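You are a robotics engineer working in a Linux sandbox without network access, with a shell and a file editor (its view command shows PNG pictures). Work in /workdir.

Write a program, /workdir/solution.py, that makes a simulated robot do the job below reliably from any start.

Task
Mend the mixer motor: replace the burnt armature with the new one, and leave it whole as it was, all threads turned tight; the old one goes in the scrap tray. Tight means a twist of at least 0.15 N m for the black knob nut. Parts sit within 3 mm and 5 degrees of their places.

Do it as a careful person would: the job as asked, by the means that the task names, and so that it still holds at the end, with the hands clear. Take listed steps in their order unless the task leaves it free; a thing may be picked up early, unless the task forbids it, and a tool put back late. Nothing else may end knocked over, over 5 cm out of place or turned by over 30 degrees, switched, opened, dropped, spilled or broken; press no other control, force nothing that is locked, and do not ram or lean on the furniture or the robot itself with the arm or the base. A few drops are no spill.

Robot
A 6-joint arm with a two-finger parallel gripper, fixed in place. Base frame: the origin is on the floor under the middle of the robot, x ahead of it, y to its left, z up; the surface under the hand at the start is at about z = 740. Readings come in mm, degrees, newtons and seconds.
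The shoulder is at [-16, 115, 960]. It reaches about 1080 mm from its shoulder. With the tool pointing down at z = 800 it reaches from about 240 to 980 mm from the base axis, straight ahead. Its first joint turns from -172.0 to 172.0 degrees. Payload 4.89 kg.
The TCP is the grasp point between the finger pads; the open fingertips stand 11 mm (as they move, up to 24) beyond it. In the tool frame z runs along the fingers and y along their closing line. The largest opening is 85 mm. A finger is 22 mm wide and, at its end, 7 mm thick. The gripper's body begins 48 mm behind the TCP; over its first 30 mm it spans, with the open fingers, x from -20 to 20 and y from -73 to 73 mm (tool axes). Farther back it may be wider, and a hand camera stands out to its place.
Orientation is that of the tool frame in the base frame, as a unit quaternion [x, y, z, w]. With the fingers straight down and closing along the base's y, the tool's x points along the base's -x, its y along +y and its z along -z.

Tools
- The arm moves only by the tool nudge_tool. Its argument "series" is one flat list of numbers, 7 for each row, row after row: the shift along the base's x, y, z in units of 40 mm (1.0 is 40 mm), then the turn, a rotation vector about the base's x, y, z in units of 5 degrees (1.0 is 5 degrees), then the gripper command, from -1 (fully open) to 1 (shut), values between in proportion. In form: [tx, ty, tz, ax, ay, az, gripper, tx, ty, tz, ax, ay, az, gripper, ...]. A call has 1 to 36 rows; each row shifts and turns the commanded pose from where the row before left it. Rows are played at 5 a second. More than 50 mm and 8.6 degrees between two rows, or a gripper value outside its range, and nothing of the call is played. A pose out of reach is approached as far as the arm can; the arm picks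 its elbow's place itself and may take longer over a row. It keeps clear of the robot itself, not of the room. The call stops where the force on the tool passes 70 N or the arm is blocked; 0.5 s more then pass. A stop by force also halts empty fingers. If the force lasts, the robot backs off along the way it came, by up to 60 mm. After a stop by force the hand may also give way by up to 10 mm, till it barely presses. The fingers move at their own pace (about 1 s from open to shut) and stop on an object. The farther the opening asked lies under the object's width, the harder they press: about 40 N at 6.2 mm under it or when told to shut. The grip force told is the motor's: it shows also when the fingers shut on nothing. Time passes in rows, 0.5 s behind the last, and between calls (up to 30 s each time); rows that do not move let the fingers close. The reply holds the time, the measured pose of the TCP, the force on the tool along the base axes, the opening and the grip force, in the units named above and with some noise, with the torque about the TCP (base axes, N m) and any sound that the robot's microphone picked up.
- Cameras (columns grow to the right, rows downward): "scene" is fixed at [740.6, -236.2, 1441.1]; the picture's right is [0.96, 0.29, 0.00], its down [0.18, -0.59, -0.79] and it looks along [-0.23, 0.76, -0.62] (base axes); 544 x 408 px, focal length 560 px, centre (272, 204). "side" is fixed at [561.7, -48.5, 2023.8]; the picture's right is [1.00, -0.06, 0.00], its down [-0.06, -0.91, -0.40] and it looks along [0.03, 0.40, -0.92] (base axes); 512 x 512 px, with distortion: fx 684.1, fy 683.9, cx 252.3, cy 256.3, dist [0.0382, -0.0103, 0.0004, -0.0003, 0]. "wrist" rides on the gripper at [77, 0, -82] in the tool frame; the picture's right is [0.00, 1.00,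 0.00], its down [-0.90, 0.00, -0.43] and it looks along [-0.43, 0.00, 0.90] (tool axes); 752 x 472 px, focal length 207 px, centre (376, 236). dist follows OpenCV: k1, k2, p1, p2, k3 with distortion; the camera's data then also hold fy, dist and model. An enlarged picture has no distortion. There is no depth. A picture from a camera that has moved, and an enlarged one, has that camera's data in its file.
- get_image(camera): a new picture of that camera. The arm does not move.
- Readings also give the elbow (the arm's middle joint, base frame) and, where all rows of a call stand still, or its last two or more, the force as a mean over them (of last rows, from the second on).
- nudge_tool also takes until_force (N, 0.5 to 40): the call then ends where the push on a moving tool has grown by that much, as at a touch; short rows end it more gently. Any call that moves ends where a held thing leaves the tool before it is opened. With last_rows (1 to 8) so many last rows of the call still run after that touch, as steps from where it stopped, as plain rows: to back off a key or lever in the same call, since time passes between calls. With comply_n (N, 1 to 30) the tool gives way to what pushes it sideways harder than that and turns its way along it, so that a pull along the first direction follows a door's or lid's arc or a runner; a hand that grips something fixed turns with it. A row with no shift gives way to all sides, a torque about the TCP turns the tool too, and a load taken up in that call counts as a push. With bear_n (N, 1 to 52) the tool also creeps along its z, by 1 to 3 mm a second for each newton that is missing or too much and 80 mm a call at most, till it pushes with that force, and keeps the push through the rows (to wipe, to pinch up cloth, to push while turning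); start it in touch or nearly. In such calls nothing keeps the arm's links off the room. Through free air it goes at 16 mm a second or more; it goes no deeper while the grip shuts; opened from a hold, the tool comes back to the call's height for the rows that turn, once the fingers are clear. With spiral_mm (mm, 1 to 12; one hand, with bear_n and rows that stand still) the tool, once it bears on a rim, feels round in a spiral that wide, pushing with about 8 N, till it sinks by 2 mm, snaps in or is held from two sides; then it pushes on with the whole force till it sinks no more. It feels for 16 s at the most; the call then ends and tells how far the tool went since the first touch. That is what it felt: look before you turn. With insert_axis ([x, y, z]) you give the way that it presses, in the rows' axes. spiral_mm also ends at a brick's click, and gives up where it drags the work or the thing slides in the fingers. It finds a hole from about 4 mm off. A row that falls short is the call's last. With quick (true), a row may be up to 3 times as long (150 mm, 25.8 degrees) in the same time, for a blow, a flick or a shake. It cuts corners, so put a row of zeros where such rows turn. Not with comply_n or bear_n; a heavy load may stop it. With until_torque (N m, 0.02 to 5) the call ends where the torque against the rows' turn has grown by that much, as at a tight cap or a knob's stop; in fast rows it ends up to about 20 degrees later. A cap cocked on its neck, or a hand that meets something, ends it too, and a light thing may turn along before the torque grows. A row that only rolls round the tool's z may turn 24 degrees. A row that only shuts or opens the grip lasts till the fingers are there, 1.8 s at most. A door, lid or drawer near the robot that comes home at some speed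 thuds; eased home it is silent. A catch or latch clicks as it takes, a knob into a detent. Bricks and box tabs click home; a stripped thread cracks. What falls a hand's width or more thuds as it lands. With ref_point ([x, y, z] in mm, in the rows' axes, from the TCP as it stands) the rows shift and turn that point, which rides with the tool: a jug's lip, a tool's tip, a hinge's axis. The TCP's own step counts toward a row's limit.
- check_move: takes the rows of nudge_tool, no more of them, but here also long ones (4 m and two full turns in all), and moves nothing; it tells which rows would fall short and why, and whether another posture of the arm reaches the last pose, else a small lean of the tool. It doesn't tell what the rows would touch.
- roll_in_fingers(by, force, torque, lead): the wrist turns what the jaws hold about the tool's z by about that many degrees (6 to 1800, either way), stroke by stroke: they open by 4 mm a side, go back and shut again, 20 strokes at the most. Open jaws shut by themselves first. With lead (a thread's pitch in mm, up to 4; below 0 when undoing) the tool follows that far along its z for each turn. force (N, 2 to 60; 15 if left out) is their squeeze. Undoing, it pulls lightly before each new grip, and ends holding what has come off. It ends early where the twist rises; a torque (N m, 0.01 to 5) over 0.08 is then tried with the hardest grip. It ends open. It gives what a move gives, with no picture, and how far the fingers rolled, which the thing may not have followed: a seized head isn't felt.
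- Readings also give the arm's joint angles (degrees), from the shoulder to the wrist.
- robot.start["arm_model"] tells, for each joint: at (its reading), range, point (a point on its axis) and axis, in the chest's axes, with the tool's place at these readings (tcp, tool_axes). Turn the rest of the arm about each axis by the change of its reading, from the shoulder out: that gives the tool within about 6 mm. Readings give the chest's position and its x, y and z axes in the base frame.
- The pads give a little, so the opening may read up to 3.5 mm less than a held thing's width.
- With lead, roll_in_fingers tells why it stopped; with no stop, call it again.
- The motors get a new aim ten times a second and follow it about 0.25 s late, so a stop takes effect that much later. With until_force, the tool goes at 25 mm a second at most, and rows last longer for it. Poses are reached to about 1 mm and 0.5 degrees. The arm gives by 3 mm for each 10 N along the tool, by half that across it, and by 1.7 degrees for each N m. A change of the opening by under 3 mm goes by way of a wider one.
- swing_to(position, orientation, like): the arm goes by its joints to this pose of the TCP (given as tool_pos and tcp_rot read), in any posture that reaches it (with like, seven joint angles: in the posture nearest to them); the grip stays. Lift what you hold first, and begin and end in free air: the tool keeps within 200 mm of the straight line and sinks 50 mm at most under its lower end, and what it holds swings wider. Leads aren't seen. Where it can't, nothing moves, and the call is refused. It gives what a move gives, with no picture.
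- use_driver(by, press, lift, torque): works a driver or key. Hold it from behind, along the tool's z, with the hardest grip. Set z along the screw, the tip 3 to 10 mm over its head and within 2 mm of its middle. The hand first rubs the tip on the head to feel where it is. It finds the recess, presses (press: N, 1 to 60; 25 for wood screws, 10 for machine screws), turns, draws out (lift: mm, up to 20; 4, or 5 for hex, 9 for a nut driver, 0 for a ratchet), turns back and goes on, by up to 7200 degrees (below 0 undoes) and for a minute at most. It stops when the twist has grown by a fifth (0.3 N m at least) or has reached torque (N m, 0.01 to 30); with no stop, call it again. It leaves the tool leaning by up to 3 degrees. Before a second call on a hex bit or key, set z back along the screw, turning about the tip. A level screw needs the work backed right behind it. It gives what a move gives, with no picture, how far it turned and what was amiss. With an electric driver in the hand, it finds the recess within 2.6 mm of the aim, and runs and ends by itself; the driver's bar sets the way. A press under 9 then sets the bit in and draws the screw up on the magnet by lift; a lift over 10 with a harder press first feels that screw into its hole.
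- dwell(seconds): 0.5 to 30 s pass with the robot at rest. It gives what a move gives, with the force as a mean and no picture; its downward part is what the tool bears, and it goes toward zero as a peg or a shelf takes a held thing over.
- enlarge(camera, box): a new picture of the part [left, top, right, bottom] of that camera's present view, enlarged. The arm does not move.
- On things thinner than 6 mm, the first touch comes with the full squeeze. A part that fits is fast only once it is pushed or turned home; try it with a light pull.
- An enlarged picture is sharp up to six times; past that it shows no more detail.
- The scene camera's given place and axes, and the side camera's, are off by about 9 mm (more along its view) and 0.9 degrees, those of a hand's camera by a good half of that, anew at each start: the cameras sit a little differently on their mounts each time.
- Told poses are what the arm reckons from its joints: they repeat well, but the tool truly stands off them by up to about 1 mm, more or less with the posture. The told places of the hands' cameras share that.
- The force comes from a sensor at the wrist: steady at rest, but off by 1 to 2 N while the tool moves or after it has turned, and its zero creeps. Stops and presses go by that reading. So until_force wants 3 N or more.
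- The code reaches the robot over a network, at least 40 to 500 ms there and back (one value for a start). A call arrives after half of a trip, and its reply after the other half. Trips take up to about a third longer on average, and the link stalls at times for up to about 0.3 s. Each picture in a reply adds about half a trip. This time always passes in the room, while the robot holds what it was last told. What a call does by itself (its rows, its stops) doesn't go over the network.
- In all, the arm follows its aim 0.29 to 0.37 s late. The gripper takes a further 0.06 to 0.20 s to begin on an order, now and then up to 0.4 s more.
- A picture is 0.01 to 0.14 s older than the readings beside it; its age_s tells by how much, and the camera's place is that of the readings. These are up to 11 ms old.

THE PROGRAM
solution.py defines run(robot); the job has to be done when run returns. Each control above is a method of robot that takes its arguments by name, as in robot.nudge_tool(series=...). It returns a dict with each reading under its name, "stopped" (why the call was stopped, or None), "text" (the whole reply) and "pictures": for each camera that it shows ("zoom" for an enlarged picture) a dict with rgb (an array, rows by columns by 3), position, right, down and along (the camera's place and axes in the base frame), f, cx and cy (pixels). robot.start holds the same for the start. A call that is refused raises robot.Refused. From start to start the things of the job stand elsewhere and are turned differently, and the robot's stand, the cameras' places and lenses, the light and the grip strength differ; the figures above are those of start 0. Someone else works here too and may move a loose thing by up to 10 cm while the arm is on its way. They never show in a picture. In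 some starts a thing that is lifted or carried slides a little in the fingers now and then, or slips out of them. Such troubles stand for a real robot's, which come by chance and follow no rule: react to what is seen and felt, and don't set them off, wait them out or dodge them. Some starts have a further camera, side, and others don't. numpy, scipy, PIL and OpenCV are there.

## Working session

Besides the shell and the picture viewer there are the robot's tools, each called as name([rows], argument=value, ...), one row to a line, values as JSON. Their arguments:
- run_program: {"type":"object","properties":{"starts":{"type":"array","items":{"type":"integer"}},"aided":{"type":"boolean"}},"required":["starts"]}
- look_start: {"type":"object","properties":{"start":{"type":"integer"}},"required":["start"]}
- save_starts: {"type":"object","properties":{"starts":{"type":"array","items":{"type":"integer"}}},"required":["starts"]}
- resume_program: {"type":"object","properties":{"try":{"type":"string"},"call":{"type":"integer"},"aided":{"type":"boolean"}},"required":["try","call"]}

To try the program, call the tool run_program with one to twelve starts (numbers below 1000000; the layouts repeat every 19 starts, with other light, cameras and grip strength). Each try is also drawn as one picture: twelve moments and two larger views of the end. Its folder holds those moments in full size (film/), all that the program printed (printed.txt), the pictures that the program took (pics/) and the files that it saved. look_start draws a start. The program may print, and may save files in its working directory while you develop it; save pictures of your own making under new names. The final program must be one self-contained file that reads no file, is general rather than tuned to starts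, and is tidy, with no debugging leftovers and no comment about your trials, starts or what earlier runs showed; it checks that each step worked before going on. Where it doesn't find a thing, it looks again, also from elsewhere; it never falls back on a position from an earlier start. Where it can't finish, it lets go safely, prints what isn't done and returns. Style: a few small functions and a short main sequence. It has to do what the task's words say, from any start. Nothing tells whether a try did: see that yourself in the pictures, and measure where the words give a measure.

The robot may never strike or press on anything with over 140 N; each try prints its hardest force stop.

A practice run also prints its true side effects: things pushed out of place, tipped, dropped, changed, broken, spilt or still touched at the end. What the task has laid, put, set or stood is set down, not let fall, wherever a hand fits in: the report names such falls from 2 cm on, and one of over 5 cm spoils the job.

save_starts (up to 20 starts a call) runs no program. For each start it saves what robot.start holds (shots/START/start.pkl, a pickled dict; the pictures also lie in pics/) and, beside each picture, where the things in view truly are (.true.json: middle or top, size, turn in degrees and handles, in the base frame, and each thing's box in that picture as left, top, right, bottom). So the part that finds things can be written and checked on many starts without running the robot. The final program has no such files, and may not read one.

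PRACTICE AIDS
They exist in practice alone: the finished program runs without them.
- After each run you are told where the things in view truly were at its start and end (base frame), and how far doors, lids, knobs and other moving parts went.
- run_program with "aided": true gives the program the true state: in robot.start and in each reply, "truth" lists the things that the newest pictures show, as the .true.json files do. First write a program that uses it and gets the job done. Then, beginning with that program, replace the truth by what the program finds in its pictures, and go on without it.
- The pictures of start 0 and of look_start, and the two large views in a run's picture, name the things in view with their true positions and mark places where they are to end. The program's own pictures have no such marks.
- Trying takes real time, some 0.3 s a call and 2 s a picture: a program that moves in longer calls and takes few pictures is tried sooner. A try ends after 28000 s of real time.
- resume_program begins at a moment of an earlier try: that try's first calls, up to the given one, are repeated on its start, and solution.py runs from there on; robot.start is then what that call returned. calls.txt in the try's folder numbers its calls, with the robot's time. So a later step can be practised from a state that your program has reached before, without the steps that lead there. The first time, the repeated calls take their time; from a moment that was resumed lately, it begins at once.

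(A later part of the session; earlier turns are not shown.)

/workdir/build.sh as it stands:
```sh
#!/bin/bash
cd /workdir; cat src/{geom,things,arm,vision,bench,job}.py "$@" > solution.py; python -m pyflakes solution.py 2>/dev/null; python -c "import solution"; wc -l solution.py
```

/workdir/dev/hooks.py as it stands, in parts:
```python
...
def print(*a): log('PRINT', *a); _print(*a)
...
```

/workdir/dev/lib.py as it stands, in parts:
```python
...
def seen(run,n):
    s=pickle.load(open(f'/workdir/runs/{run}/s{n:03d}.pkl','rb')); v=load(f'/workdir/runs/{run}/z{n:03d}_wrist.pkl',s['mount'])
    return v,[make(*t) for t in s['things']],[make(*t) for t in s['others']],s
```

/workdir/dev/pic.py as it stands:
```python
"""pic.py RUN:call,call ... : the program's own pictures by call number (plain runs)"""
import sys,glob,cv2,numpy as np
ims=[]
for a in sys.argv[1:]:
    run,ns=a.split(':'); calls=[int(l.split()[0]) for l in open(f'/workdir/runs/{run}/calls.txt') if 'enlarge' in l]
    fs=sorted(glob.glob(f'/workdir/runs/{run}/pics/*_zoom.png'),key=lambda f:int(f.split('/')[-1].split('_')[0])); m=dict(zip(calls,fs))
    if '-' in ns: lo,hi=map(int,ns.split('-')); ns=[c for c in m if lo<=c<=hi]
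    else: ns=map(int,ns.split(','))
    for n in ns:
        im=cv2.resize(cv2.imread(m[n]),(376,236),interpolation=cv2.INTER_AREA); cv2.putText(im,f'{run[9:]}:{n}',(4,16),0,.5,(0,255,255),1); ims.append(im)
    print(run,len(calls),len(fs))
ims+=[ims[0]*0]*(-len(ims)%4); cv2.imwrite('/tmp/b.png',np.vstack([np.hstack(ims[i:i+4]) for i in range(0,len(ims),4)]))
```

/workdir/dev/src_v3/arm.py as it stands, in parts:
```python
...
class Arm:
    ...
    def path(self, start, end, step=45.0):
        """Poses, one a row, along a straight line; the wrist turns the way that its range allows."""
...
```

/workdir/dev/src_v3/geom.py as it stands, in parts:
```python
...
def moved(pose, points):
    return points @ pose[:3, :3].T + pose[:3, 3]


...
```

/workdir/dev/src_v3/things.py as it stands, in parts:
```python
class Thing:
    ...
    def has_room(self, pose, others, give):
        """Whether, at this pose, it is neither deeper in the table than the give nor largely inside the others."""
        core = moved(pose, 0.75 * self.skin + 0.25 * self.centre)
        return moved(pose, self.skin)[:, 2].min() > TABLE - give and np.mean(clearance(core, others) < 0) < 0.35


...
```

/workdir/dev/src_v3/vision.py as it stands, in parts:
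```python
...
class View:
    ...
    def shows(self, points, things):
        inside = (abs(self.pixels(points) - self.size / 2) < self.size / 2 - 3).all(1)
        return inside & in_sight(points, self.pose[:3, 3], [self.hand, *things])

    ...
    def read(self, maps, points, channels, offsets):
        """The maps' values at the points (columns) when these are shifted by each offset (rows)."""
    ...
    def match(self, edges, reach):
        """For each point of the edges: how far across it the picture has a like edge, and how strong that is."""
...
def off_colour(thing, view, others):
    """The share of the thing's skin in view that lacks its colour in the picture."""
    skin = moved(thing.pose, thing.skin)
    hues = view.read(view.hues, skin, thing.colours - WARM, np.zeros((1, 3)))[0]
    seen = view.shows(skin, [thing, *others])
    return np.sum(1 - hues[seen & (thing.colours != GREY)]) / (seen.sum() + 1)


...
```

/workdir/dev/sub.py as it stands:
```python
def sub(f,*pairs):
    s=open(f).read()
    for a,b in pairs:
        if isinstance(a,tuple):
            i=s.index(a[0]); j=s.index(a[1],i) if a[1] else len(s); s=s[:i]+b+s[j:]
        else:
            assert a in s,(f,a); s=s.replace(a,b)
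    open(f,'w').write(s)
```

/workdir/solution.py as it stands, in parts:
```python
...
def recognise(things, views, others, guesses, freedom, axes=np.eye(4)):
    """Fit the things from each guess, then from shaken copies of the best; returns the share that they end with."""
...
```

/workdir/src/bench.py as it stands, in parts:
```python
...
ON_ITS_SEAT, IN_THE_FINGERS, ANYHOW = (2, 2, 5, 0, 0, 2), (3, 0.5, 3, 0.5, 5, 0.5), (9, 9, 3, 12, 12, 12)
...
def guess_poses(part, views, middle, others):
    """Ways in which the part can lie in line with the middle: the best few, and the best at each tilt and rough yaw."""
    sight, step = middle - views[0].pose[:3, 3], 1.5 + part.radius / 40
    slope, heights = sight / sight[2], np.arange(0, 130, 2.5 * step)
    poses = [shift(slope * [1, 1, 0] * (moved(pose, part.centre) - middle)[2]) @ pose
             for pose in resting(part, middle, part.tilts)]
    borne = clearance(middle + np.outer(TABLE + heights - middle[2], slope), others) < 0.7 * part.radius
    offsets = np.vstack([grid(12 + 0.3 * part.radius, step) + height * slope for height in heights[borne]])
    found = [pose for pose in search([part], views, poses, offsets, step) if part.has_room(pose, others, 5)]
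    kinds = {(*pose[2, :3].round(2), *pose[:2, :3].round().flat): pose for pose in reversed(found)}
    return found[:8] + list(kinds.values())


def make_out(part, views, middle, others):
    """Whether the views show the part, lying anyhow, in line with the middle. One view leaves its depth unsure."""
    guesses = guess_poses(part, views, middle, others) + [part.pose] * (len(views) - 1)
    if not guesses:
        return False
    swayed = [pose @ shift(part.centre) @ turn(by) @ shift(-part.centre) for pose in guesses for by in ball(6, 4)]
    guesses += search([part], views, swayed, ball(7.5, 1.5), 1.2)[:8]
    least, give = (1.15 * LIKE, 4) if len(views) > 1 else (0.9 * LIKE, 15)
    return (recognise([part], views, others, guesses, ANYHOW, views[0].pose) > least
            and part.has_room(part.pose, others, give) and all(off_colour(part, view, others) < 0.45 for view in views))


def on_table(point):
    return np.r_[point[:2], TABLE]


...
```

```bash
cd /workdir && grep -B6 'err \[  29.9' runs/027_start79/log.txt | grep -E 'SEE|CONF' | cut -c1-150; cat dev/see.py; echo; for s in 69 76 77 78 79 80; do grep -B1 'CONFIRM True' runs/027_start$s/log.txt | grep 'SEE.*knob' | awk '{printf "%s ", $5}'; done; echo; grep -v -- ' -- ' /tmp/k_new.txt | awk -F'|' '{split($3,a," "); split($1,b," "); print b[2], a[2]}' | sort -k1,1 -k2,2 | awk '{if($1!=p) printf "\n%s:", $1; p=$1; printf " %s", substr($2,3)}'
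```

```text
   CONFIRM False [540. 267. 881.] [540. 267. 881.] tilt 0.1 err [  30.3 -144.5   23. ] t0
   SEE 193 knob nut 0.73 [565. 321. 812.] tilt 63.8 err [ 54.8 -90.7 -46.5] t0 
   SEE 195 knob nut 0.68 [540. 349. 753.] tilt 88.5 err [  29.9  -62.9 -104.5] t0 
   CONFIRM True [564. 319. 815.] [540. 349. 753.] tilt 88.5 err [  29.9  -62.9 -104.5] t0
   SEE 202 knob nut 0.60 [534. 358. 753.] tilt 92.1 err [  24.1  -53.5 -105.1] t0 
   SEE 204 knob nut 0.00 [534. 359. 752.] tilt 92.0 err [  24.3  -53.4 -105.8] t0 
   CONFIRM False [540. 349. 753.] [540. 349. 753.] tilt 88.5 err [  29.9  -62.9 -104.5] t0
   SEE 206 knob nut 0.73 [517. 405. 874.] tilt 29.8 err [ 6.6 -7.1 15.9] t0 
   SEE 208 knob nut 0.56 [511. 412. 866.] tilt 175.6 err [ 1.1 -0.3  8.1] t0 
   CONFIRM False [504. 417. 855.] [540. 349. 753.] tilt 88.5 err [  29.9  -62.9 -104.5] t0
   SEE 209 knob nut 0.00 [446. 455. 753.] tilt 88.7 err [ 80.6 -98.2   3.3] t180 
   CONFIRM False [460. 473. 754.] [540. 349. 753.] tilt 88.5 err [  29.9  -62.9 -104.5] t0
   SEE 210 knob nut 0.83 [561. 332. 779.] tilt 60.7 err [ 51.2 -79.8 -79.4] t0 
   SEE 212 knob nut 0.40 [552. 337. 774.] tilt 101.8 err [ 42.3 -74.7 -84.1] t0 
   CONFIRM False [588. 329. 750.] [540. 349. 753.] tilt 88.5 err [  29.9  -62.9 -104.5] t0
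   SEE 213 knob nut 0.56 [515. 406. 872.] tilt 154.1 err [ 5.4 -6.  13.8] t0 
   SEE 215 knob nut 0.50 [504. 418. 854.] tilt 72.4 err [-6.1  6.2 -3.9] t0 
   CONFIRM False [480. 449. 784.] [540. 349. 753.] tilt 88.5 err [  29.9  -62.9 -104.5] t0
   SEE 216 knob nut 0.56 [524. 384. 835.] tilt 60.5 err [ 14.2 -27.7 -22.8] t0 
   SEE 218 knob nut 0.22 [521. 409. 846.] tilt 57.3 err [ 10.7  -3.5 -12. ] t0 
   CONFIRM False [564. 361. 752.] [540. 349. 753.] tilt 88.5 err [  29.9  -62.9 -104.5] t0
   SEE 219 knob nut 0.58 [561. 392. 830.] tilt 90.5 err [ 51.4 -19.6 -28.1] t0 
   CONFIRM False [560. 397. 817.] [540. 349. 753.] tilt 88.5 err [  29.9  -62.9 -104.5] t0
   SEE 221 knob nut 0.74 [589. 332. 878.] tilt 107.1 err [ 79.  -80.   20.3] t0 
   SEE 223 knob nut 0.23 [573. 350. 809.] tilt 74.0 err [ 62.6 -62.1 -49. ] t0 
   CONFIRM False [540. 349. 753.] [540. 349. 753.] tilt 88.5 err [  29.9  -62.9 -104.5] t0
   SEE 225 knob nut 0.35 [546. 329. 833.] tilt 75.2 err [ 36.1 -83.2 -24.7] t0 
   CONFIRM False [584. 317. 754.] [540. 349. 753.] tilt 88.5 err [  29.9  -62.9 -104.5] t0
   SEE 226 knob nut 0.73 [543. 386. 846.] tilt 30.3 err [ 32.5 -26.2 -11.7] t0 
   CONFIRM False [564. 389. 750.] [540. 349. 753.] tilt 88.5 err [  29.9  -62.9 -104.5] t0
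   SEE 227 knob nut 0.75 [531. 338. 757.] tilt 92.4 err [  21.4  -73.8 -100.5] t0 
   CONFIRM False [540. 329. 752.] [540. 349. 753.] tilt 88.5 err [  29.9  -62.9 -104.5] t0
   SEE 228 knob nut 0.75 [504. 365. 758.] tilt 92.3 err [ -5.8 -46.7 -99.8] t0 
   CONFIRM False [504. 365. 752.] [540. 349. 753.] tilt 88.5 err [  29.9  -62.9 -104.5] t0
   SEE 229 knob nut 0.60 [623. 434. 777.] tilt 113.8 err [112.9  21.6 -80.6] t0 
   CONFIRM False [644. 433. 755.] [540. 349. 753.] tilt 88.5 err [  29.9  -62.9 -104.5] t0
   SEE 230 knob nut 0.55 [528. 379. 825.] tilt 48.8 err [ 18.3 -32.9 -32.7] t0 
   SEE 232 knob nut 0.61 [539. 384. 850.] tilt 174.8 err [ 29.  -28.5  -7.6] t0 
   CONFIRM False [544. 365. 752.] [540. 349. 753.] tilt 88.5 err [  29.9  -62.9 -104.5] t0
   SEE 234 knob nut 0.00 [275. 319. 753.] tilt 89.2 err [ -89.6 -233.8    2.7] t180 
   CONFIRM False [291. 323. 740.] [540. 349. 753.] tilt 88.5 err [  29.9  -62.9 -104.5] t0
   SEE 236 knob nut 0.40 [220. 194. 756.] tilt 101.7 err [-290.1 -218.1 -101.7] t0 
   CONFIRM False [203. 219. 752.] [540. 349. 753.] tilt 88.5 err [  29.9  -62.9 -104.5] t0
   SEE 237 knob nut 0.40 [220. 192. 752.] tilt 101.4 err [-290.1 -220.2 -105.6] t0 
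   CONFIRM False [231. 203. 750.] [540. 349. 753.] tilt 88.5 err [  29.9  -62.9 -104.5] t0
   SEE 238 knob nut 0.32 [170. 245. 761.] tilt 92.2 err [-194.6 -308.2   11.4] t180 
   CONFIRM False [179. 239. 750.] [540. 349. 753.] tilt 88.5 err [  29.9  -62.9 -104.5] t0
   SEE 239 knob nut 0.81 [519. 398. 750.] tilt 125.7 err [   9.3  -14.4 -108. ] t0 
   SEE 241 knob nut 0.00 [527. 389. 751.] tilt 125.6 err [  17.4  -23.3 -107.3] t0 
   CONFIRM False [479. 391. 782.] [540. 349. 753.] tilt 88.5 err [  29.9  -62.9 -104.5] t0
   SEE 243 knob nut 0.00 [417. 114. 744.] tilt 4.0 err [ -92.9 -297.5 -114. ] t0 
   CONFIRM False [438. 121. 740.] [540. 349. 753.] tilt 88.5 err [  29.9  -62.9 -104.5] t0
   SEE 245 knob nut 0.29 [311.  33. 750.] tilt 88.6 err [-199.4 -378.5 -107.5] t0 
   CONFIRM False [318.  49. 754.] [540. 349. 753.] tilt 88.5 err [  29.9  -62.9 -104.5] t0
   SEE 246 knob nut 0.35 [492.  12. 756.] tilt 91.1 err [ -17.6 -399.8 -101.8] t0 
   CONFIRM False [494.  13. 752.] [540. 349. 753.] tilt 88.5 err [  29.9  -62.9 -104.5] t0
   SEE 247 knob nut 0.43 [298.  66. 746.] tilt 76.8 err [-212.2 -345.9 -111.8] t0 
   CONFIRM False [310.  81. 750.] [540. 349. 753.] tilt 88.5 err [  29.9  -62.9 -104.5] t0
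"""see.py run:n ... : overlay of what was recognised"""
exec(open('/workdir/dev/lib.py').read()); ims=[]
for a in sys.argv[1:]:
    run,ns=a.split(':')
    for n in map(int,ns.split(',')):
        if os.path.exists(f'/workdir/runs/{run}/s{n:03d}.pkl'):
            v,th,ot,s=seen(run,n); ims.append(draw(v,th,ot,f'{run[9:]}:{n} {likeness(th,v,ot)[0]:.2f}'))
        else: ims.append(load(glob.glob(f'/workdir/runs/{run}/z{n:03d}_*.pkl')[0]).rgb[:,:,::-1].astype(np.uint8))
sheet(ims,cols=min(len(ims),2 if len(ims)==4 else 3),k=.7)

0.83 0.89 0.84 0.83 0.84 0.84 0.83 0.72 0.79 0.82 0.81 0.83 0.86 0.88 0.86 0.83 0.93 0.92 0.91 0.87 0.83 0.80 0.68 0.83 0.85 0.87 0.83 0.79 0.81 0.86 

beari: .67 .68 .68 .69 .70 .76 .78 .79 .85 .87 .87 .88 .88 .92 .93
burnt: .71 .73 .75 .76 .77 .79 .80 .81 .81 .81 .82 .82 .83 .83 .84 .84 .84 .84 .86 .86 .87 .89
knob: .77 .77 .83 .84 .84 .85 .85 .85 .86 .86 .86 .86 .87 .87 .88 .88 .89 .89 .89 .89 .89 .90 .90 .91 .91 .92 .93 .93 .94 .97
new: .57 .69 .78 .80 .81 .82 .84 .84 .84 .85 .88
```

```bash
cd /workdir && export OMP_NUM_THREADS=1 OPENBLAS_NUM_THREADS=1; python dev/see.py 027_start79:193,195,230,232
```

```text
(no output)
```

View /tmp/b.png

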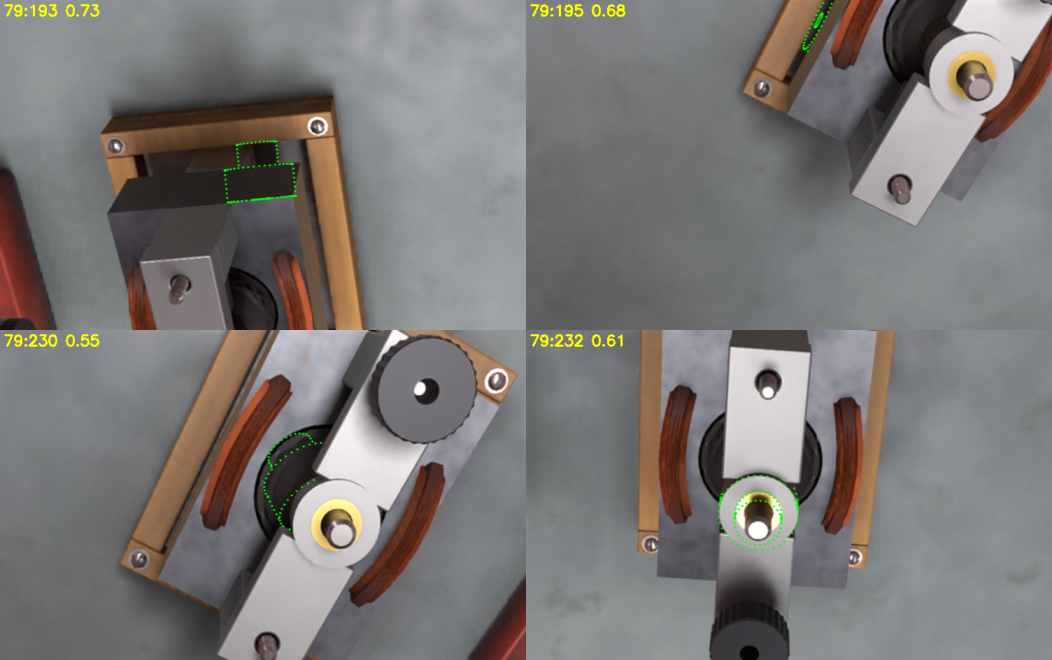

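```bash
cd /workdir && export OMP_NUM_THREADS=1 OPENBLAS_NUM_THREADS=1; cat > /tmp/a.py <<'EOF'
exec(open('/workdir/dev/lib.py').read()); import re, collections
out=collections.defaultdict(list)
for run in sorted(glob.glob('/workdir/runs/0*')):
    r=run.split('/')[-1]
    if r[:3]<'016' or not os.path.exists(run+'/log.txt'): continue
    ns=[]
    for l in open(run+'/log.txt'):
        if mm:=re.match(r'\s+SEE (\d+) ',l): ns.append(int(mm[1]))
        elif mm:=re.match(r'\s+CONFIRM (\w+) \[(.*?)\]',l):
            if len(ns)>1 and ns[-1]-ns[-2]==2:
                w,th,ot,s=seen(r,ns[-1]); t=th[0]
                if t.holds and s['r']>0.58 and w.truth is not None and t.has_room(t.pose,ot,4):
                    v=seen(r,ns[-2])[0]
                    ok=any(t.name in q['name'] and norm(q['centre']-t.middle)<6 for q in (v.truth or [])+(w.truth or []))
                    if max(off_colour(t,u,ot) for u in (v,w))<.45:
                        sk=moved(t.pose,t.skin); a=[u.shows(sk,[t,*ot]).mean() for u in (v,w)]; b=[u.shows(sk,ot).mean() for u in (v,w)]
                        out[t.name,ok].append((round(min(b),2),round(max(b),2),round(min(a),2),round(s['r'],2),f'{r[1:3]}/{r[9:]}:{ns[-1]}'))
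            ns=[]
        elif 'PRINT' in l or 'STEP' in l: ns=[]
for k in sorted(out): print(k,len(out[k]),'; '.join(' '.join(map(str,e)) for e in sorted(out[k])[:6 if k[1] else 30]))
EOF
python /tmp/a.py
```

```text
('bearing bridge', True) 15 1.0 1.0 0.25 0.85 18/7:325; 1.0 1.0 0.26 0.92 17/2:128; 1.0 1.0 0.26 0.92 18/11:270; 1.0 1.0 0.28 0.67 17/18:225; 1.0 1.0 0.28 0.68 17/18:210; 1.0 1.0 0.28 0.87 18/11:133
('burnt armature', True) 24 0.52 0.52 0.19 0.89 17/2:146; 0.53 0.53 0.2 0.73 18/11:155; 0.91 0.93 0.29 0.76 18/1:151; 0.94 0.97 0.28 0.8 17/0:234; 0.95 0.96 0.27 0.82 18/14:169; 0.99 0.99 0.29 0.81 16/25:149
('knob nut', False) 1 0.14 0.2 0.08 0.68 27/79:195
('knob nut', True) 51 0.96 1.0 0.36 0.87 17/18:144; 1.0 1.0 0.32 0.83 27/78:101; 1.0 1.0 0.32 0.87 27/79:62; 1.0 1.0 0.32 0.92 27/78:146; 1.0 1.0 0.32 0.94 17/0:67; 1.0 1.0 0.33 0.81 18/5:309
('new armature', True) 20 0.85 0.87 0.3 0.85 17/2:194; 0.97 0.99 0.27 0.84 18/11:195; 0.99 0.99 0.27 0.82 16/24:201; 1.0 1.0 0.28 0.77 16/1:183; 1.0 1.0 0.28 0.79 18/14:249; 1.0 1.0 0.28 0.85 17/0:278
```

```bash
cd /workdir && python - <<'EOF'
exec(open('dev/sub.py').read())
sub('src/bench.py',
 (('    return (recognise([part], views, others, guesses, ANYHOW','\n\ndef on_table'),
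  '''    share = recognise([part], views, others, guesses, ANYHOW, views[0].pose)
    skin = moved(part.pose, part.skin)
    return (share > least and part.has_room(part.pose, others, give)
            and all(view.shows(skin, others).mean() > 0.3 and off_colour(part, view, others) < 0.45 for view in views))
'''),
 ('''"""Ways in which the part can lie in line with the middle: the best few, and the best at each tilt and rough yaw."""''',
  '''"""Ways for the part to lie in line with the middle: the best few, and the best at each tilt and rough yaw."""'''))
EOF
./build.sh; diff solution.py dev/solution_v3.py; awk 'length>120' solution.py; export OMP_NUM_THREADS=1 OPENBLAS_NUM_THREADS=1; timeout 500 python dev/t20.py '26/69|17/2:144|18/11:153|18/5:278|17/18:142' T | cut -c1-120
```

```text
1216 solution.py
615c615
<     """Ways for the part to lie in line with the middle: the best few, and the best at each tilt and rough yaw."""
---
>     """The best looking ways, and the best at each tilt, in which the part can lie in line with the middle."""
623,624c623
<     kinds = {(*pose[2, :3].round(2), *pose[:2, :3].round().flat): pose for pose in reversed(found)}
<     return found[:8] + list(kinds.values())
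---
>     return found[:8] + list({tuple(pose[2, :3].round(2)): pose for pose in reversed(found)}.values())
635,638c634,635
<     share = recognise([part], views, others, guesses, ANYHOW, views[0].pose)
<     skin = moved(part.pose, part.skin)
<     return (share > least and part.has_room(part.pose, others, give)
<             and all(view.shows(skin, others).mean() > 0.3 and off_colour(part, view, others) < 0.45 for view in views))
---
>     return (recognise([part], views, others, guesses, ANYHOW, views[0].pose) > least
>             and part.has_room(part.pose, others, give) and all(off_colour(part, view, others) < 0.45 for view in views))
  26/69:60 knob  T90 | 1 l0.90 c0.02 e8.9 dt-0 | 1 l0.87 c0.03 e0.4 dt-2 15s
  26/69:75 knob  T90 | 1 l0.92 c0.02 e3.5 dt-1 | 1 l0.89 c0.06 e0.1 dt-1 16s
  26/69:113 knob  T90 | 1 l0.93 c0.00 e1.1 dt-1 | 1 l0.85 c0.08 e0.7 dt-2 16s
  26/69:132 knob  T90 | 1 l0.88 c0.02 e2.4 dt-4 | 1 l0.85 c0.05 e1.3 dt-2 16s
  26/69:136 knob  T90 | 1 l0.85 c0.04 e5.0 dt-2 | 1 l0.84 c0.03 e0.3 dt-2 16s
  26/69:148 knob  T90 | 1 l0.86 c0.07 e8.5 dt-2 | 1 l0.83 c0.04 e0.2 dt-2 17s
  26/69:155 knob  T90 | 1 l0.88 c0.06 e8.6 dt-0 | 1 l0.89 c0.04 e0.4 dt-2 16s
  17/18:142 knob  T0 | 1 l0.98 c0.00 e6.4 dt2 | 1 l0.89 c0.29 e1.0 dt3 18s
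  17/2:144 burnt T12 | 1 l0.90 c0.00 e3.2 dt0 | 1 l0.89 c0.05 e1.0 dt0 44s
  18/11:153 burnt T12 | 1 l0.82 c0.08 e3.7 dt0 | 1 l0.73 c0.15 e1.5 dt-0 43s
  18/5:278 knob  T90 | 1 l0.59 c0.25 e7.8 dt-10 | 1 l0.91 c0.03 e0.6 dt-1 15s
```

```bash
cd /workdir && cp solution.py dev/solution_v4.py
```

```text
(no output)
```

run_program(starts=[69,81,82,83,84,85,86,87,88,89,90,91])

```text
start 69: the program ran to its end; ended at 1099 s after 226 calls; force stops 0; side effects: none; picture: runs/028_start69/film.png
truly, at the start (base frame, mm): new armature middle [730.0, 695.0, 803.0], turned -62.0 degrees; bearing bridge middle [539.0, 595.0, 837.0], turned -45.0 degrees; black knob nut middle [511.0, 624.0, 858.0], turned -45.0 degrees; black knob nut middle [567.0, 567.0, 858.0], turned -45.0 degrees; burnt armature middle [539.0, 595.0, 807.0], turned -45.0 degrees; mixer scrap top [479.0, 763.0, 744.0], turned -68.0 degrees
truly, at the end (base frame, mm): new armature middle [539.0, 595.0, 807.0], turned -129.0 degrees; bearing bridge middle [539.0, 594.0, 837.0], turned -45.0 degrees; black knob nut middle [511.0, 623.0, 858.0], turned 104.0 degrees; black knob nut middle [567.0, 567.0, 858.0], turned 111.0 degrees; burnt armature middle [472.0, 765.0, 763.0], turned -68.0 degrees; mixer scrap top [480.0, 763.0, 744.0], turned -68.0 degrees; mixer motor frame middle [539.0, 595.0, 802.0], turned -45.0 degrees; scrap tray middle [480.0, 763.0, 755.0], turned -68.0 degrees; armature stand middle [730.0, 695.0, 749.0], turned -62.0 degrees; canopy middle [383.0, 885.0, 774.0], turned -45.0 degrees; lock nut middle [298.0, 815.0, 747.0], turned -45.0 degrees

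start 81: the program ran to its end; ended at 1204 s after 219 calls; force stops 0; side effects: none; picture: runs/028_start81/film.png
truly, at the start (base frame, mm): new armature middle [745.0, 486.0, 803.0], turned -52.0 degrees; bearing bridge middle [468.0, 454.0, 837.0], turned -45.0 degrees; black knob nut middle [440.0, 482.0, 858.0], turned -45.0 degrees; black knob nut middle [496.0, 426.0, 858.0], turned -45.0 degrees; burnt armature middle [468.0, 454.0, 807.0], turned -45.0 degrees; mixer scrap top [565.0, 569.0, 744.0], turned 8.0 degrees; lock nut middle [228.0, 673.0, 747.0], turned -45.0 degrees; thumb nut middle [187.0, 714.0, 752.0], turned -45.0 degrees; thumb nut middle [147.0, 754.0, 752.0], turned -45.0 degrees; canopy middle [313.0, 744.0, 774.0], turned -45.0 degrees; mixer motor frame middle [468.0, 454.0, 802.0], turned -45.0 degrees; thumb nut middle [107.0, 793.0, 752.0], turned -45.0 degrees
truly, at the end (base frame, mm): new armature middle [468.0, 454.0, 807.0], turned -85.0 degrees; bearing bridge middle [468.0, 454.0, 837.0], turned -45.0 degrees; black knob nut middle [440.0, 482.0, 858.0], turned 92.0 degrees; black knob nut middle [496.0, 425.0, 858.0], turned 96.0 degrees; burnt armature middle [568.0, 562.0, 763.0], turned 6.0 degrees; mixer scrap top [565.0, 569.0, 744.0], turned 8.0 degrees; mixer motor frame middle [468.0, 454.0, 802.0], turned -45.0 degrees; scrap tray middle [565.0, 569.0, 755.0], turned 8.0 degrees; armature stand middle [745.0, 487.0, 749.0], turned -52.0 degrees; canopy middle [313.0, 744.0, 774.0], turned -45.0 degrees; lock nut middle [228.0, 673.0, 747.0], turned -45.0 degrees
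Trouble in 'park the knob nut': stopped in row 21: the held thing left the tool; the commanded pose is now the measured one
Trouble in 'park the knob nut': stopped in row 20: the held thing left the tool; the commanded pose is now the measured one

start 82: the program ran to its end; ended at 2623 s after 514 calls; force stops 0; side effects: mixer nut on the floor; picture: runs/028_start82/film.png
truly, at the start (base frame, mm): new armature middle [824.0, 438.0, 803.0], turned -48.0 degrees; bearing bridge middle [574.0, 419.0, 837.0], turned -45.0 degrees; black knob nut middle [546.0, 447.0, 858.0], turned -45.0 degrees; black knob nut middle [602.0, 391.0, 858.0], turned -45.0 degrees; burnt armature middle [574.0, 419.0, 807.0], turned -45.0 degrees; mixer scrap top [617.0, 595.0, 744.0], turned 34.0 degrees
truly, at the end (base frame, mm): new armature middle [574.0, 419.0, 807.0], turned -92.0 degrees; bearing bridge middle [575.0, 418.0, 837.0], turned -45.0 degrees; black knob nut middle [423.0, 406.0, 750.0], turned -171.0 degrees; black knob nut middle [816.0, 103.0, 12.0], turned -5.0 degrees; burnt armature middle [626.0, 593.0, 763.0], turned -149.0 degrees; mixer scrap top [617.0, 595.0, 744.0], turned 34.0 degrees; mixer motor frame middle [574.0, 419.0, 802.0], turned -45.0 degrees; scrap tray middle [617.0, 595.0, 755.0], turned 34.0 degrees; armature stand middle [790.0, 436.0, 749.0], turned -48.0 degrees; canopy middle [418.0, 709.0, 774.0], turned -45.0 degrees; lock nut middle [334.0, 638.0, 747.0], turned -45.0 degrees
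Trouble in 'mount the new armature': the new armature has slipped out
Trouble in 'mount the knob nut': the knob nut is no longer where it was
Trouble in 'mount the knob nut': the knob nut is not to be seen
Trouble in 'mount the knob nut': the knob nut is not to be seen
Not done: mount the knob nut
Not done: mount the knob nut

start 83: the program ran to its end; ended at 1087 s after 213 calls; force stops 0; side effects: none; picture: runs/028_start83/film.png
truly, at the start (base frame, mm): new armature middle [823.0, 426.0, 803.0], turned -44.0 degrees; bearing bridge middle [574.0, 419.0, 837.0], turned -45.0 degrees; black knob nut middle [546.0, 447.0, 858.0], turned -45.0 degrees; black knob nut middle [602.0, 390.0, 858.0], turned -45.0 degrees; burnt armature middle [574.0, 419.0, 807.0], turned -45.0 degrees; mixer scrap top [651.0, 551.0, 744.0], turned 80.0 degrees; thumb nut middle [293.0, 679.0, 752.0], turned -45.0 degrees; thumb nut middle [253.0, 718.0, 752.0], turned -45.0 degrees; thumb nut middle [214.0, 758.0, 752.0], turned -45.0 degrees; lock nut middle [334.0, 638.0, 747.0], turned -45.0 degrees
truly, at the end (base frame, mm): new armature middle [574.0, 419.0, 807.0], turned -79.0 degrees; bearing bridge middle [574.0, 418.0, 837.0], turned -45.0 degrees; black knob nut middle [546.0, 447.0, 858.0], turned 104.0 degrees; black knob nut middle [602.0, 390.0, 858.0], turned 102.0 degrees; burnt armature middle [646.0, 556.0, 763.0], turned -100.0 degrees; mixer scrap top [651.0, 551.0, 744.0], turned 80.0 degrees; mixer motor frame middle [574.0, 419.0, 802.0], turned -45.0 degrees; scrap tray middle [651.0, 551.0, 755.0], turned 80.0 degrees; armature stand middle [823.0, 426.0, 749.0], turned -44.0 degrees; canopy middle [419.0, 709.0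, 774.0], turned -45.0 degrees; lock nut middle [334.0, 638.0, 747.0], turned -45.0 degrees

start 84: the program ran to its end; ended at 1212 s after 219 calls; force stops 0; side effects: none; picture: runs/028_start84/film.png
truly, at the start (base frame, mm): new armature middle [784.0, 617.0, 803.0], turned -46.0 degrees; bearing bridge middle [503.0, 560.0, 837.0], turned -45.0 degrees; black knob nut middle [475.0, 588.0, 858.0], turned -45.0 degrees; black knob nut middle [532.0, 532.0, 858.0], turned -45.0 degrees; burnt armature middle [503.0, 560.0, 807.0], turned -45.0 degrees; mixer scrap top [446.0, 729.0, 744.0], turned 116.0 degrees; mixer motor frame middle [503.0, 560.0, 802.0], turned -45.0 degrees; scrap tray middle [446.0, 729.0, 755.0], turned 116.0 degrees
truly, at the end (base frame, mm): new armature middle [503.0, 560.0, 807.0], turned -109.0 degrees; bearing bridge middle [504.0, 560.0, 837.0], turned -45.0 degrees; black knob nut middle [475.0, 588.0, 858.0], turned 167.0 degrees; black knob nut middle [531.0, 532.0, 858.0], turned 104.0 degrees; burnt armature middle [442.0, 720.0, 763.0], turned -66.0 degrees; mixer scrap top [446.0, 729.0, 744.0], turned 116.0 degrees; mixer motor frame middle [503.0, 560.0, 802.0], turned -45.0 degrees; scrap tray middle [446.0, 729.0, 755.0], turned 116.0 degrees; canopy middle [348.0, 850.0, 774.0], turned -45.0 degrees; armature stand middle [784.0, 617.0, 749.0], turned -46.0 degrees; lock nut middle [263.0, 779.0, 747.0], turned -45.0 degrees

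start 85: the program ran to its end; ended at 1141 s after 221 calls; force stops 0; side effects: none; picture: runs/028_start85/film.png
truly, at the start (base frame, mm): new armature middle [710.0, 444.0, 803.0], turned -37.0 degrees; bearing bridge middle [574.0, 490.0, 837.0], turned -45.0 degrees; black knob nut middle [546.0, 518.0, 858.0], turned -45.0 degrees; black knob nut middle [602.0, 461.0, 858.0], turned -45.0 degrees; burnt armature middle [574.0, 490.0, 807.0], turned -45.0 degrees; mixer scrap top [593.0, 631.0, 744.0], turned -124.0 degrees
truly, at the end (base frame, mm): new armature middle [574.0, 489.0, 807.0], turned -81.0 degrees; bearing bridge middle [575.0, 489.0, 837.0], turned -45.0 degrees; black knob nut middle [546.0, 517.0, 858.0], turned 100.0 degrees; black knob nut middle [602.0, 461.0, 858.0], turned 90.0 degrees; burnt armature middle [588.0, 629.0, 763.0], turned -123.0 degrees; mixer scrap top [593.0, 631.0, 744.0], turned -124.0 degrees; mixer motor frame middle [574.0, 489.0, 802.0], turned -45.0 degrees; armature stand middle [710.0, 444.0, 749.0], turned -37.0 degrees; scrap tray middle [593.0, 631.0, 755.0], turned -124.0 degrees; canopy middle [418.0, 779.0, 774.0], turned -45.0 degrees; lock nut middle [333.0, 709.0, 747.0], turned -45.0 degrees

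start 86: the program ran to its end; ended at 1211 s after 254 calls; force stops 0; side effects: none; picture: runs/028_start86/film.png
truly, at the start (base frame, mm): new armature middle [772.0, 428.0, 803.0], turned -58.0 degrees; bearing bridge middle [539.0, 454.0, 837.0], turned -45.0 degrees; black knob nut middle [511.0, 482.0, 858.0], turned -45.0 degrees; black knob nut middle [567.0, 426.0, 858.0], turned -45.0 degrees; burnt armature middle [539.0, 454.0, 807.0], turned -45.0 degrees; mixer scrap top [632.0, 601.0, 744.0], turned 28.0 degrees; mixer motor frame middle [539.0, 454.0, 802.0], turned -45.0 degrees; lock nut middle [298.0, 673.0, 747.0], turned -45.0 degrees; canopy middle [383.0, 744.0, 774.0], turned -45.0 degrees; thumb nut middle [257.0, 714.0, 752.0], turned -45.0 degrees; thumb nut middle [218.0, 754.0, 752.0], turned -45.0 degrees; scrap tray middle [632.0, 601.0, 755.0], turned 28.0 degrees
truly, at the end (base frame, mm): new armature middle [539.0, 453.0, 807.0], turned -88.0 degrees; bearing bridge middle [539.0, 453.0, 837.0], turned -45.0 degrees; black knob nut middle [510.0, 482.0, 858.0], turned 26.0 degrees; black knob nut middle [567.0, 425.0, 858.0], turned 100.0 degrees; burnt armature middle [640.0, 595.0, 763.0], turned 25.0 degrees; mixer scrap top [632.0, 601.0, 744.0], turned 28.0 degrees; mixer motor frame middle [539.0, 454.0, 802.0], turned -45.0 degrees; scrap tray middle [632.0, 601.0, 755.0], turned 28.0 degrees; armature stand middle [771.0, 428.0, 749.0], turned -58.0 degrees; canopy middle [383.0, 744.0, 774.0], turned -45.0 degrees; lock nut middle [298.0, 673.0, 747.0], turned -45.0 degrees
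Trouble in 'mount the new armature': the new armature has not gone home
Trouble in 'mount the knob nut': the fingers did not get the knob nut

start 87: the program ran to its end; ended at 1182 s after 236 calls; force stops 0; side effects: none; picture: runs/028_start87/film.png
truly, at the start (base frame, mm): new armature middle [787.0, 470.0, 803.0], turned -31.0 degrees; bearing bridge middle [539.0, 454.0, 837.0], turned -45.0 degrees; black knob nut middle [511.0, 482.0, 858.0], turned -45.0 degrees; black knob nut middle [567.0, 426.0, 858.0], turned -45.0 degrees; burnt armature middle [539.0, 454.0, 807.0], turned -45.0 degrees; mixer scrap top [612.0, 600.0, 744.0], turned -87.0 degrees
truly, at the end (base frame, mm): new armature middle [539.0, 454.0, 807.0], turned -65.0 degrees; bearing bridge middle [539.0, 453.0, 837.0], turned -45.0 degrees; black knob nut middle [510.0, 482.0, 858.0], turned 93.0 degrees; black knob nut middle [567.0, 425.0, 858.0], turned 90.0 degrees; burnt armature middle [601.0, 604.0, 763.0], turned -86.0 degrees; mixer scrap top [612.0, 600.0, 744.0], turned -87.0 degrees; mixer motor frame middle [539.0, 454.0, 802.0], turned -45.0 degrees; scrap tray middle [612.0, 600.0, 755.0], turned -87.0 degrees; armature stand middle [787.0, 470.0, 749.0], turned -31.0 degrees; canopy middle [383.0, 744.0, 774.0], turned -45.0 degrees; lock nut middle [298.0, 673.0, 747.0], turned -45.0 degrees

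start 88: the program ran to its end; ended at 1096 s after 221 calls; force stops 0; side effects: none; picture: runs/028_start88/film.png
truly, at the start (base frame, mm): new armature middle [730.0, 695.0, 803.0], turned -62.0 degrees; bearing bridge middle [539.0, 595.0, 837.0], turned -45.0 degrees; black knob nut middle [511.0, 624.0, 858.0], turned -45.0 degrees; black knob nut middle [567.0, 567.0, 858.0], turned -45.0 degrees; burnt armature middle [539.0, 595.0, 807.0], turned -45.0 degrees; mixer scrap top [479.0, 763.0, 744.0], turned -68.0 degrees
truly, at the end (base frame, mm): new armature middle [538.0, 595.0, 807.0], turned -126.0 degrees; bearing bridge middle [539.0, 595.0, 837.0], turned -45.0 degrees; black knob nut middle [510.0, 624.0, 858.0], turned 113.0 degrees; black knob nut middle [567.0, 567.0, 858.0], turned 131.0 degrees; burnt armature middle [471.0, 764.0, 763.0], turned -68.0 degrees; mixer scrap top [480.0, 763.0, 744.0], turned -68.0 degrees; mixer motor frame middle [539.0, 596.0, 802.0], turned -45.0 degrees; scrap tray middle [480.0, 763.0, 755.0], turned -68.0 degrees; armature stand middle [730.0, 695.0, 749.0], turned -62.0 degrees; canopy middle [383.0, 885.0, 774.0], turned -45.0 degrees; lock nut middle [298.0, 815.0, 747.0], turned -45.0 degrees

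start 89: the program ran to its end; ended at 1209 s after 225 calls; force stops 0; side effects: none; picture: runs/028_start89/film.png
truly, at the start (base frame, mm): new armature middle [782.0, 490.0, 803.0], turned -24.0 degrees; bearing bridge middle [680.0, 454.0, 837.0], turned -45.0 degrees; black knob nut middle [652.0, 482.0, 858.0], turned -45.0 degrees; black knob nut middle [709.0, 426.0, 858.0], turned -45.0 degrees; burnt armature middle [680.0, 454.0, 807.0], turned -45.0 degrees; mixer scrap top [728.0, 628.0, 744.0], turned -40.0 degrees
truly, at the end (base frame, mm): new armature middle [680.0, 454.0, 807.0], turned -60.0 degrees; bearing bridge middle [680.0, 453.0, 837.0], turned -45.0 degrees; black knob nut middle [652.0, 482.0, 858.0], turned 84.0 degrees; black knob nut middle [708.0, 425.0, 858.0], turned -71.0 degrees; burnt armature middle [717.0, 624.0, 763.0], turned -39.0 degrees; mixer scrap top [728.0, 628.0, 744.0], turned -40.0 degrees; mixer motor frame middle [680.0, 454.0, 802.0], turned -45.0 degrees; armature stand middle [782.0, 490.0, 749.0], turned -24.0 degrees; scrap tray middle [728.0, 628.0, 755.0], turned -40.0 degrees; canopy middle [525.0, 744.0, 774.0], turned -45.0 degrees; lock nut middle [440.0, 673.0, 747.0], turned -45.0 degrees

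start 90: the program ran to its end; ended at 1222 s after 239 calls; force stops 0; side effects: none; picture: runs/028_start90/film.png
truly, at the start (base frame, mm): new armature middle [749.0, 356.0, 803.0], turned -53.0 degrees; bearing bridge middle [574.0, 348.0, 837.0], turned -45.0 degrees; black knob nut middle [546.0, 376.0, 858.0], turned -45.0 degrees; black knob nut middle [602.0, 320.0, 858.0], turned -45.0 degrees; burnt armature middle [574.0, 348.0, 807.0], turned -45.0 degrees; mixer scrap top [560.0, 551.0, 744.0], turned -39.0 degrees
truly, at the end (base frame, mm): new armature middle [574.0, 348.0, 807.0], turned -84.0 degrees; bearing bridge middle [574.0, 348.0, 837.0], turned -45.0 degrees; black knob nut middle [545.0, 377.0, 858.0], turned 98.0 degrees; black knob nut middle [602.0, 320.0, 858.0], turned -70.0 degrees; burnt armature middle [557.0, 541.0, 763.0], turned -41.0 degrees; mixer scrap top [560.0, 551.0, 744.0], turned -39.0 degrees; mixer motor frame middle [574.0, 348.0, 802.0], turned -45.0 degrees; armature stand middle [749.0, 356.0, 749.0], turned -53.0 degrees; scrap tray middle [560.0, 551.0, 755.0], turned -39.0 degrees; canopy middle [418.0, 638.0, 774.0], turned -45.0 degrees; lock nut middle [334.0, 567.0, 747.0], turned -45.0 degrees
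Trouble in 'park the bearing bridge': stopped in row 1: the held thing left the tool; the commanded pose is now the measured one

start 91: the program ran to its end; ended at 1138 s after 227 calls; force stops 0; side effects: none; picture: runs/028_start91/film.png
truly, at the start (base frame, mm): new armature middle [652.0, 345.0, 803.0], turned -43.0 degrees; bearing bridge middle [503.0, 348.0, 837.0], turned -45.0 degrees; black knob nut middle [475.0, 376.0, 858.0], turned -45.0 degrees; black knob nut middle [532.0, 320.0, 858.0], turned -45.0 degrees; burnt armature middle [503.0, 348.0, 807.0], turned -45.0 degrees; mixer scrap top [568.0, 507.0, 744.0], turned -46.0 degrees
truly, at the end (base frame, mm): new armature middle [503.0, 348.0, 807.0], turned -73.0 degrees; bearing bridge middle [503.0, 348.0, 837.0], turned -44.0 degrees; black knob nut middle [475.0, 376.0, 858.0], turned 113.0 degrees; black knob nut middle [531.0, 320.0, 858.0], turned -78.0 degrees; burnt armature middle [565.0, 501.0, 763.0], turned -47.0 degrees; mixer scrap top [568.0, 507.0, 744.0], turned -46.0 degrees; mixer motor frame middle [503.0, 348.0, 802.0], turned -45.0 degrees; armature stand middle [652.0, 346.0, 749.0], turned -43.0 degrees; scrap tray middle [568.0, 507.0, 755.0], turned -46.0 degrees; canopy middle [348.0, 638.0, 774.0], turned -45.0 degrees; lock nut middle [263.0, 567.0, 747.0], turned -45.0 degrees
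```

```bash
cd /workdir && awk '$1>=95 && $1<=215{printf "%s:%s ", $1, substr($4,1,1)}' runs/028_start82/calls.txt; python dev/pic.py 028_start82:95-200
```

```text
95:n 96:e 97:e 98:n 99:n 100:n 101:n 102:n 103:n 104:e 105:n 106:e 107:n 108:e 109:n 110:n 111:n 112:n 113:n 114:n 115:n 116:n 117:n 118:n 119:n 120:n 121:n 122:e 123:e 124:n 125:e 126:n 127:e 128:n 129:n 130:n 131:n 132:n 133:n 134:n 135:n 136:n 137:n 138:n 139:n 140:n 141:e 142:n 143:n 144:n 145:n 146:n 147:e 148:n 149:n 150:n 151:n 152:n 153:n 154:n 155:e 156:n 157:e 158:n 159:n 160:n 161:n 162:n 163:n 164:n 165:n 166:e 167:n 168:n 169:n 170:n 171:n 172:e 173:n 174:n 175:n 176:n 177:n 178:n 179:e 180:n 181:e 182:n 183:n 184:n 185:n 186:n 187:n 188:n 189:n 190:n 191:n 192:n 193:e 194:n 195:n 196:e 197:n 198:n 199:n 200:n 201:n 202:n 203:n 204:n 205:e 206:n 207:n 208:e 209:e 210:e 211:e 212:e 213:e 214:e 215:e 028_start82 282 282
```

View /tmp/b.png

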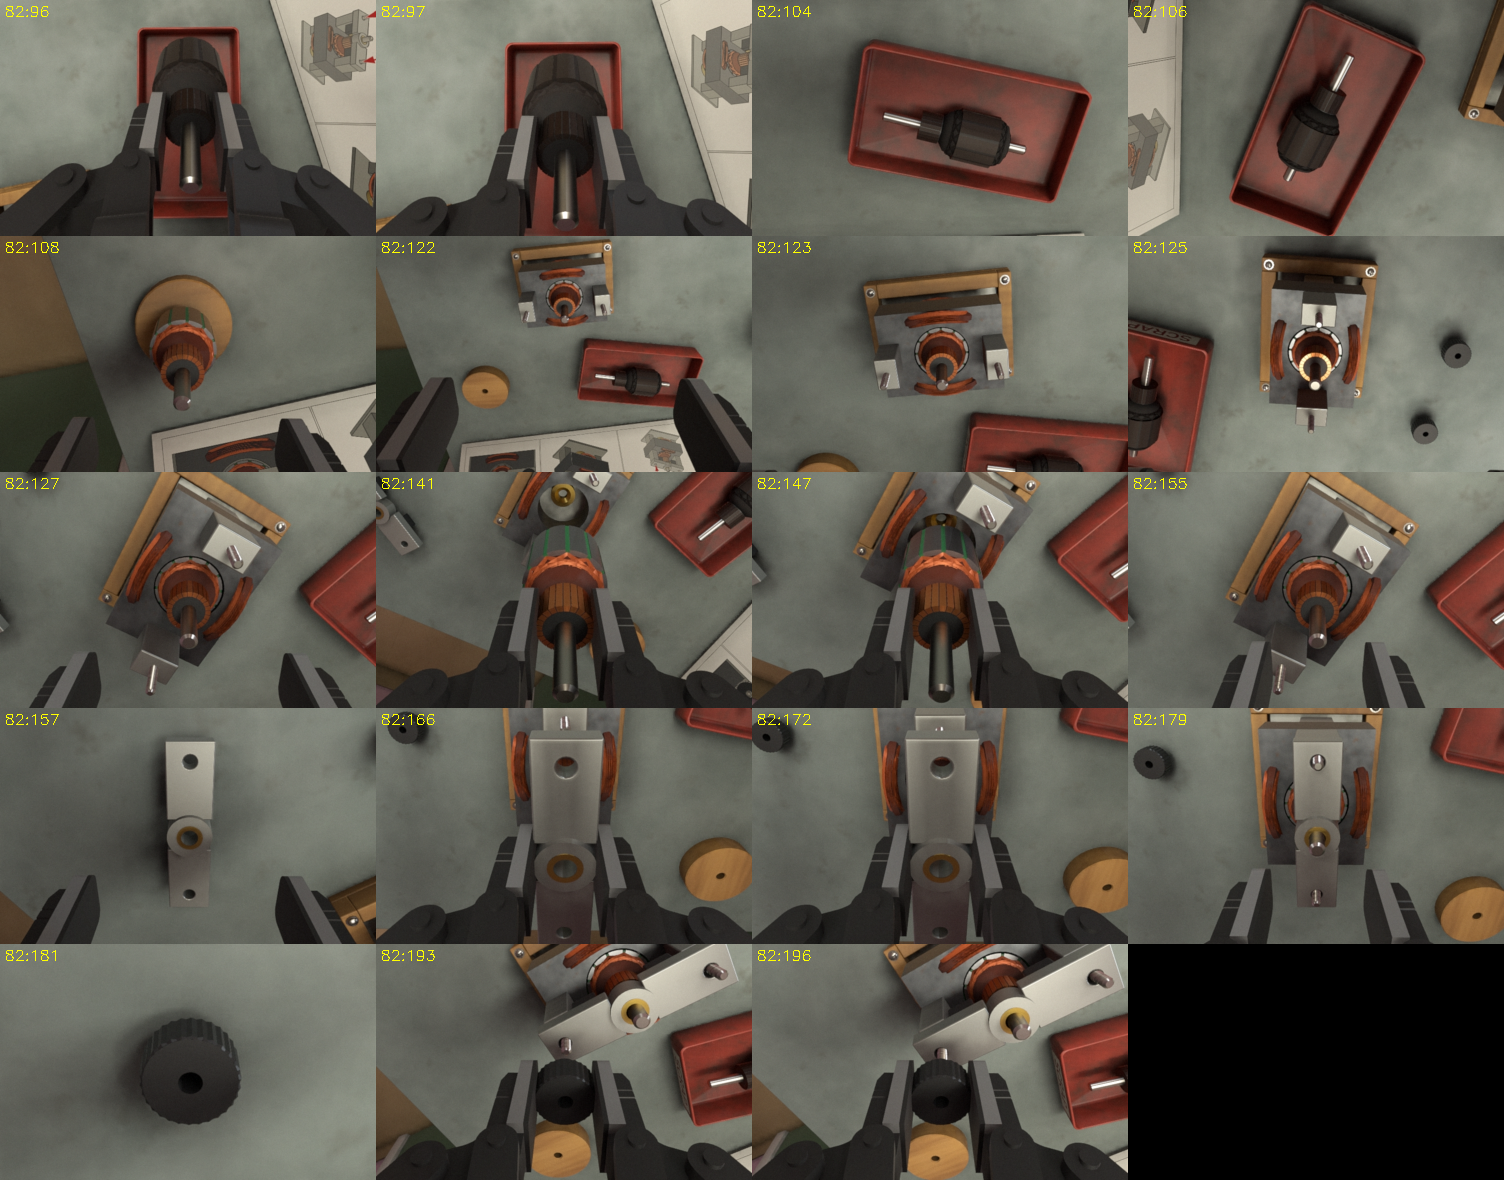

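```bash
cd /workdir && sed -n '186,210p' runs/028_start82/calls.txt | tr '\n' ';'; python - <<'EOF'
import glob,cv2,numpy as np
run='028_start82'; calls=[int(l.split()[0]) for l in open(f'/workdir/runs/{run}/calls.txt') if 'enlarge' in l]
fs=sorted(glob.glob(f'/workdir/runs/{run}/pics/*_zoom.png'),key=lambda f:int(f.split('/')[-1].split('_')[0])); m=dict(zip(calls,fs))
ims=[cv2.putText(cv2.imread(m[n]),str(n),(4,20),0,.7,(0,255,255),2) for n in (193,196,205,208)]
ims=[cv2.resize(i,(752,472)) for i in ims]
cv2.imwrite('/tmp/b.png',np.vstack([np.hstack(ims[:2]),np.hstack(ims[2:])]))
EOF
```

```text
186 824.3 s nudge_tool;187 825.3 s nudge_tool;188 826.3 s nudge_tool;189 827.7 s nudge_tool;190 829.3 s nudge_tool;191 833.1 s nudge_tool;192 834.1 s nudge_tool;193 834.2 s enlarge;194 836.2 s nudge_tool;195 837.5 s nudge_tool;196 837.7 s enlarge;197 839.6 s nudge_tool;198 840.6 s nudge_tool;199 841.6 s nudge_tool;200 842.6 s nudge_tool;201 845.6 s nudge_tool;202 847.0 s nudge_tool;203 848.6 s nudge_tool;204 850.9 s nudge_tool;205 851.0 s enlarge;206 853.0 s nudge_tool;207 855.4 s nudge_tool;208 855.5 s enlarge;209 862.0 s enlarge;210 868.5 s enlarge;
```

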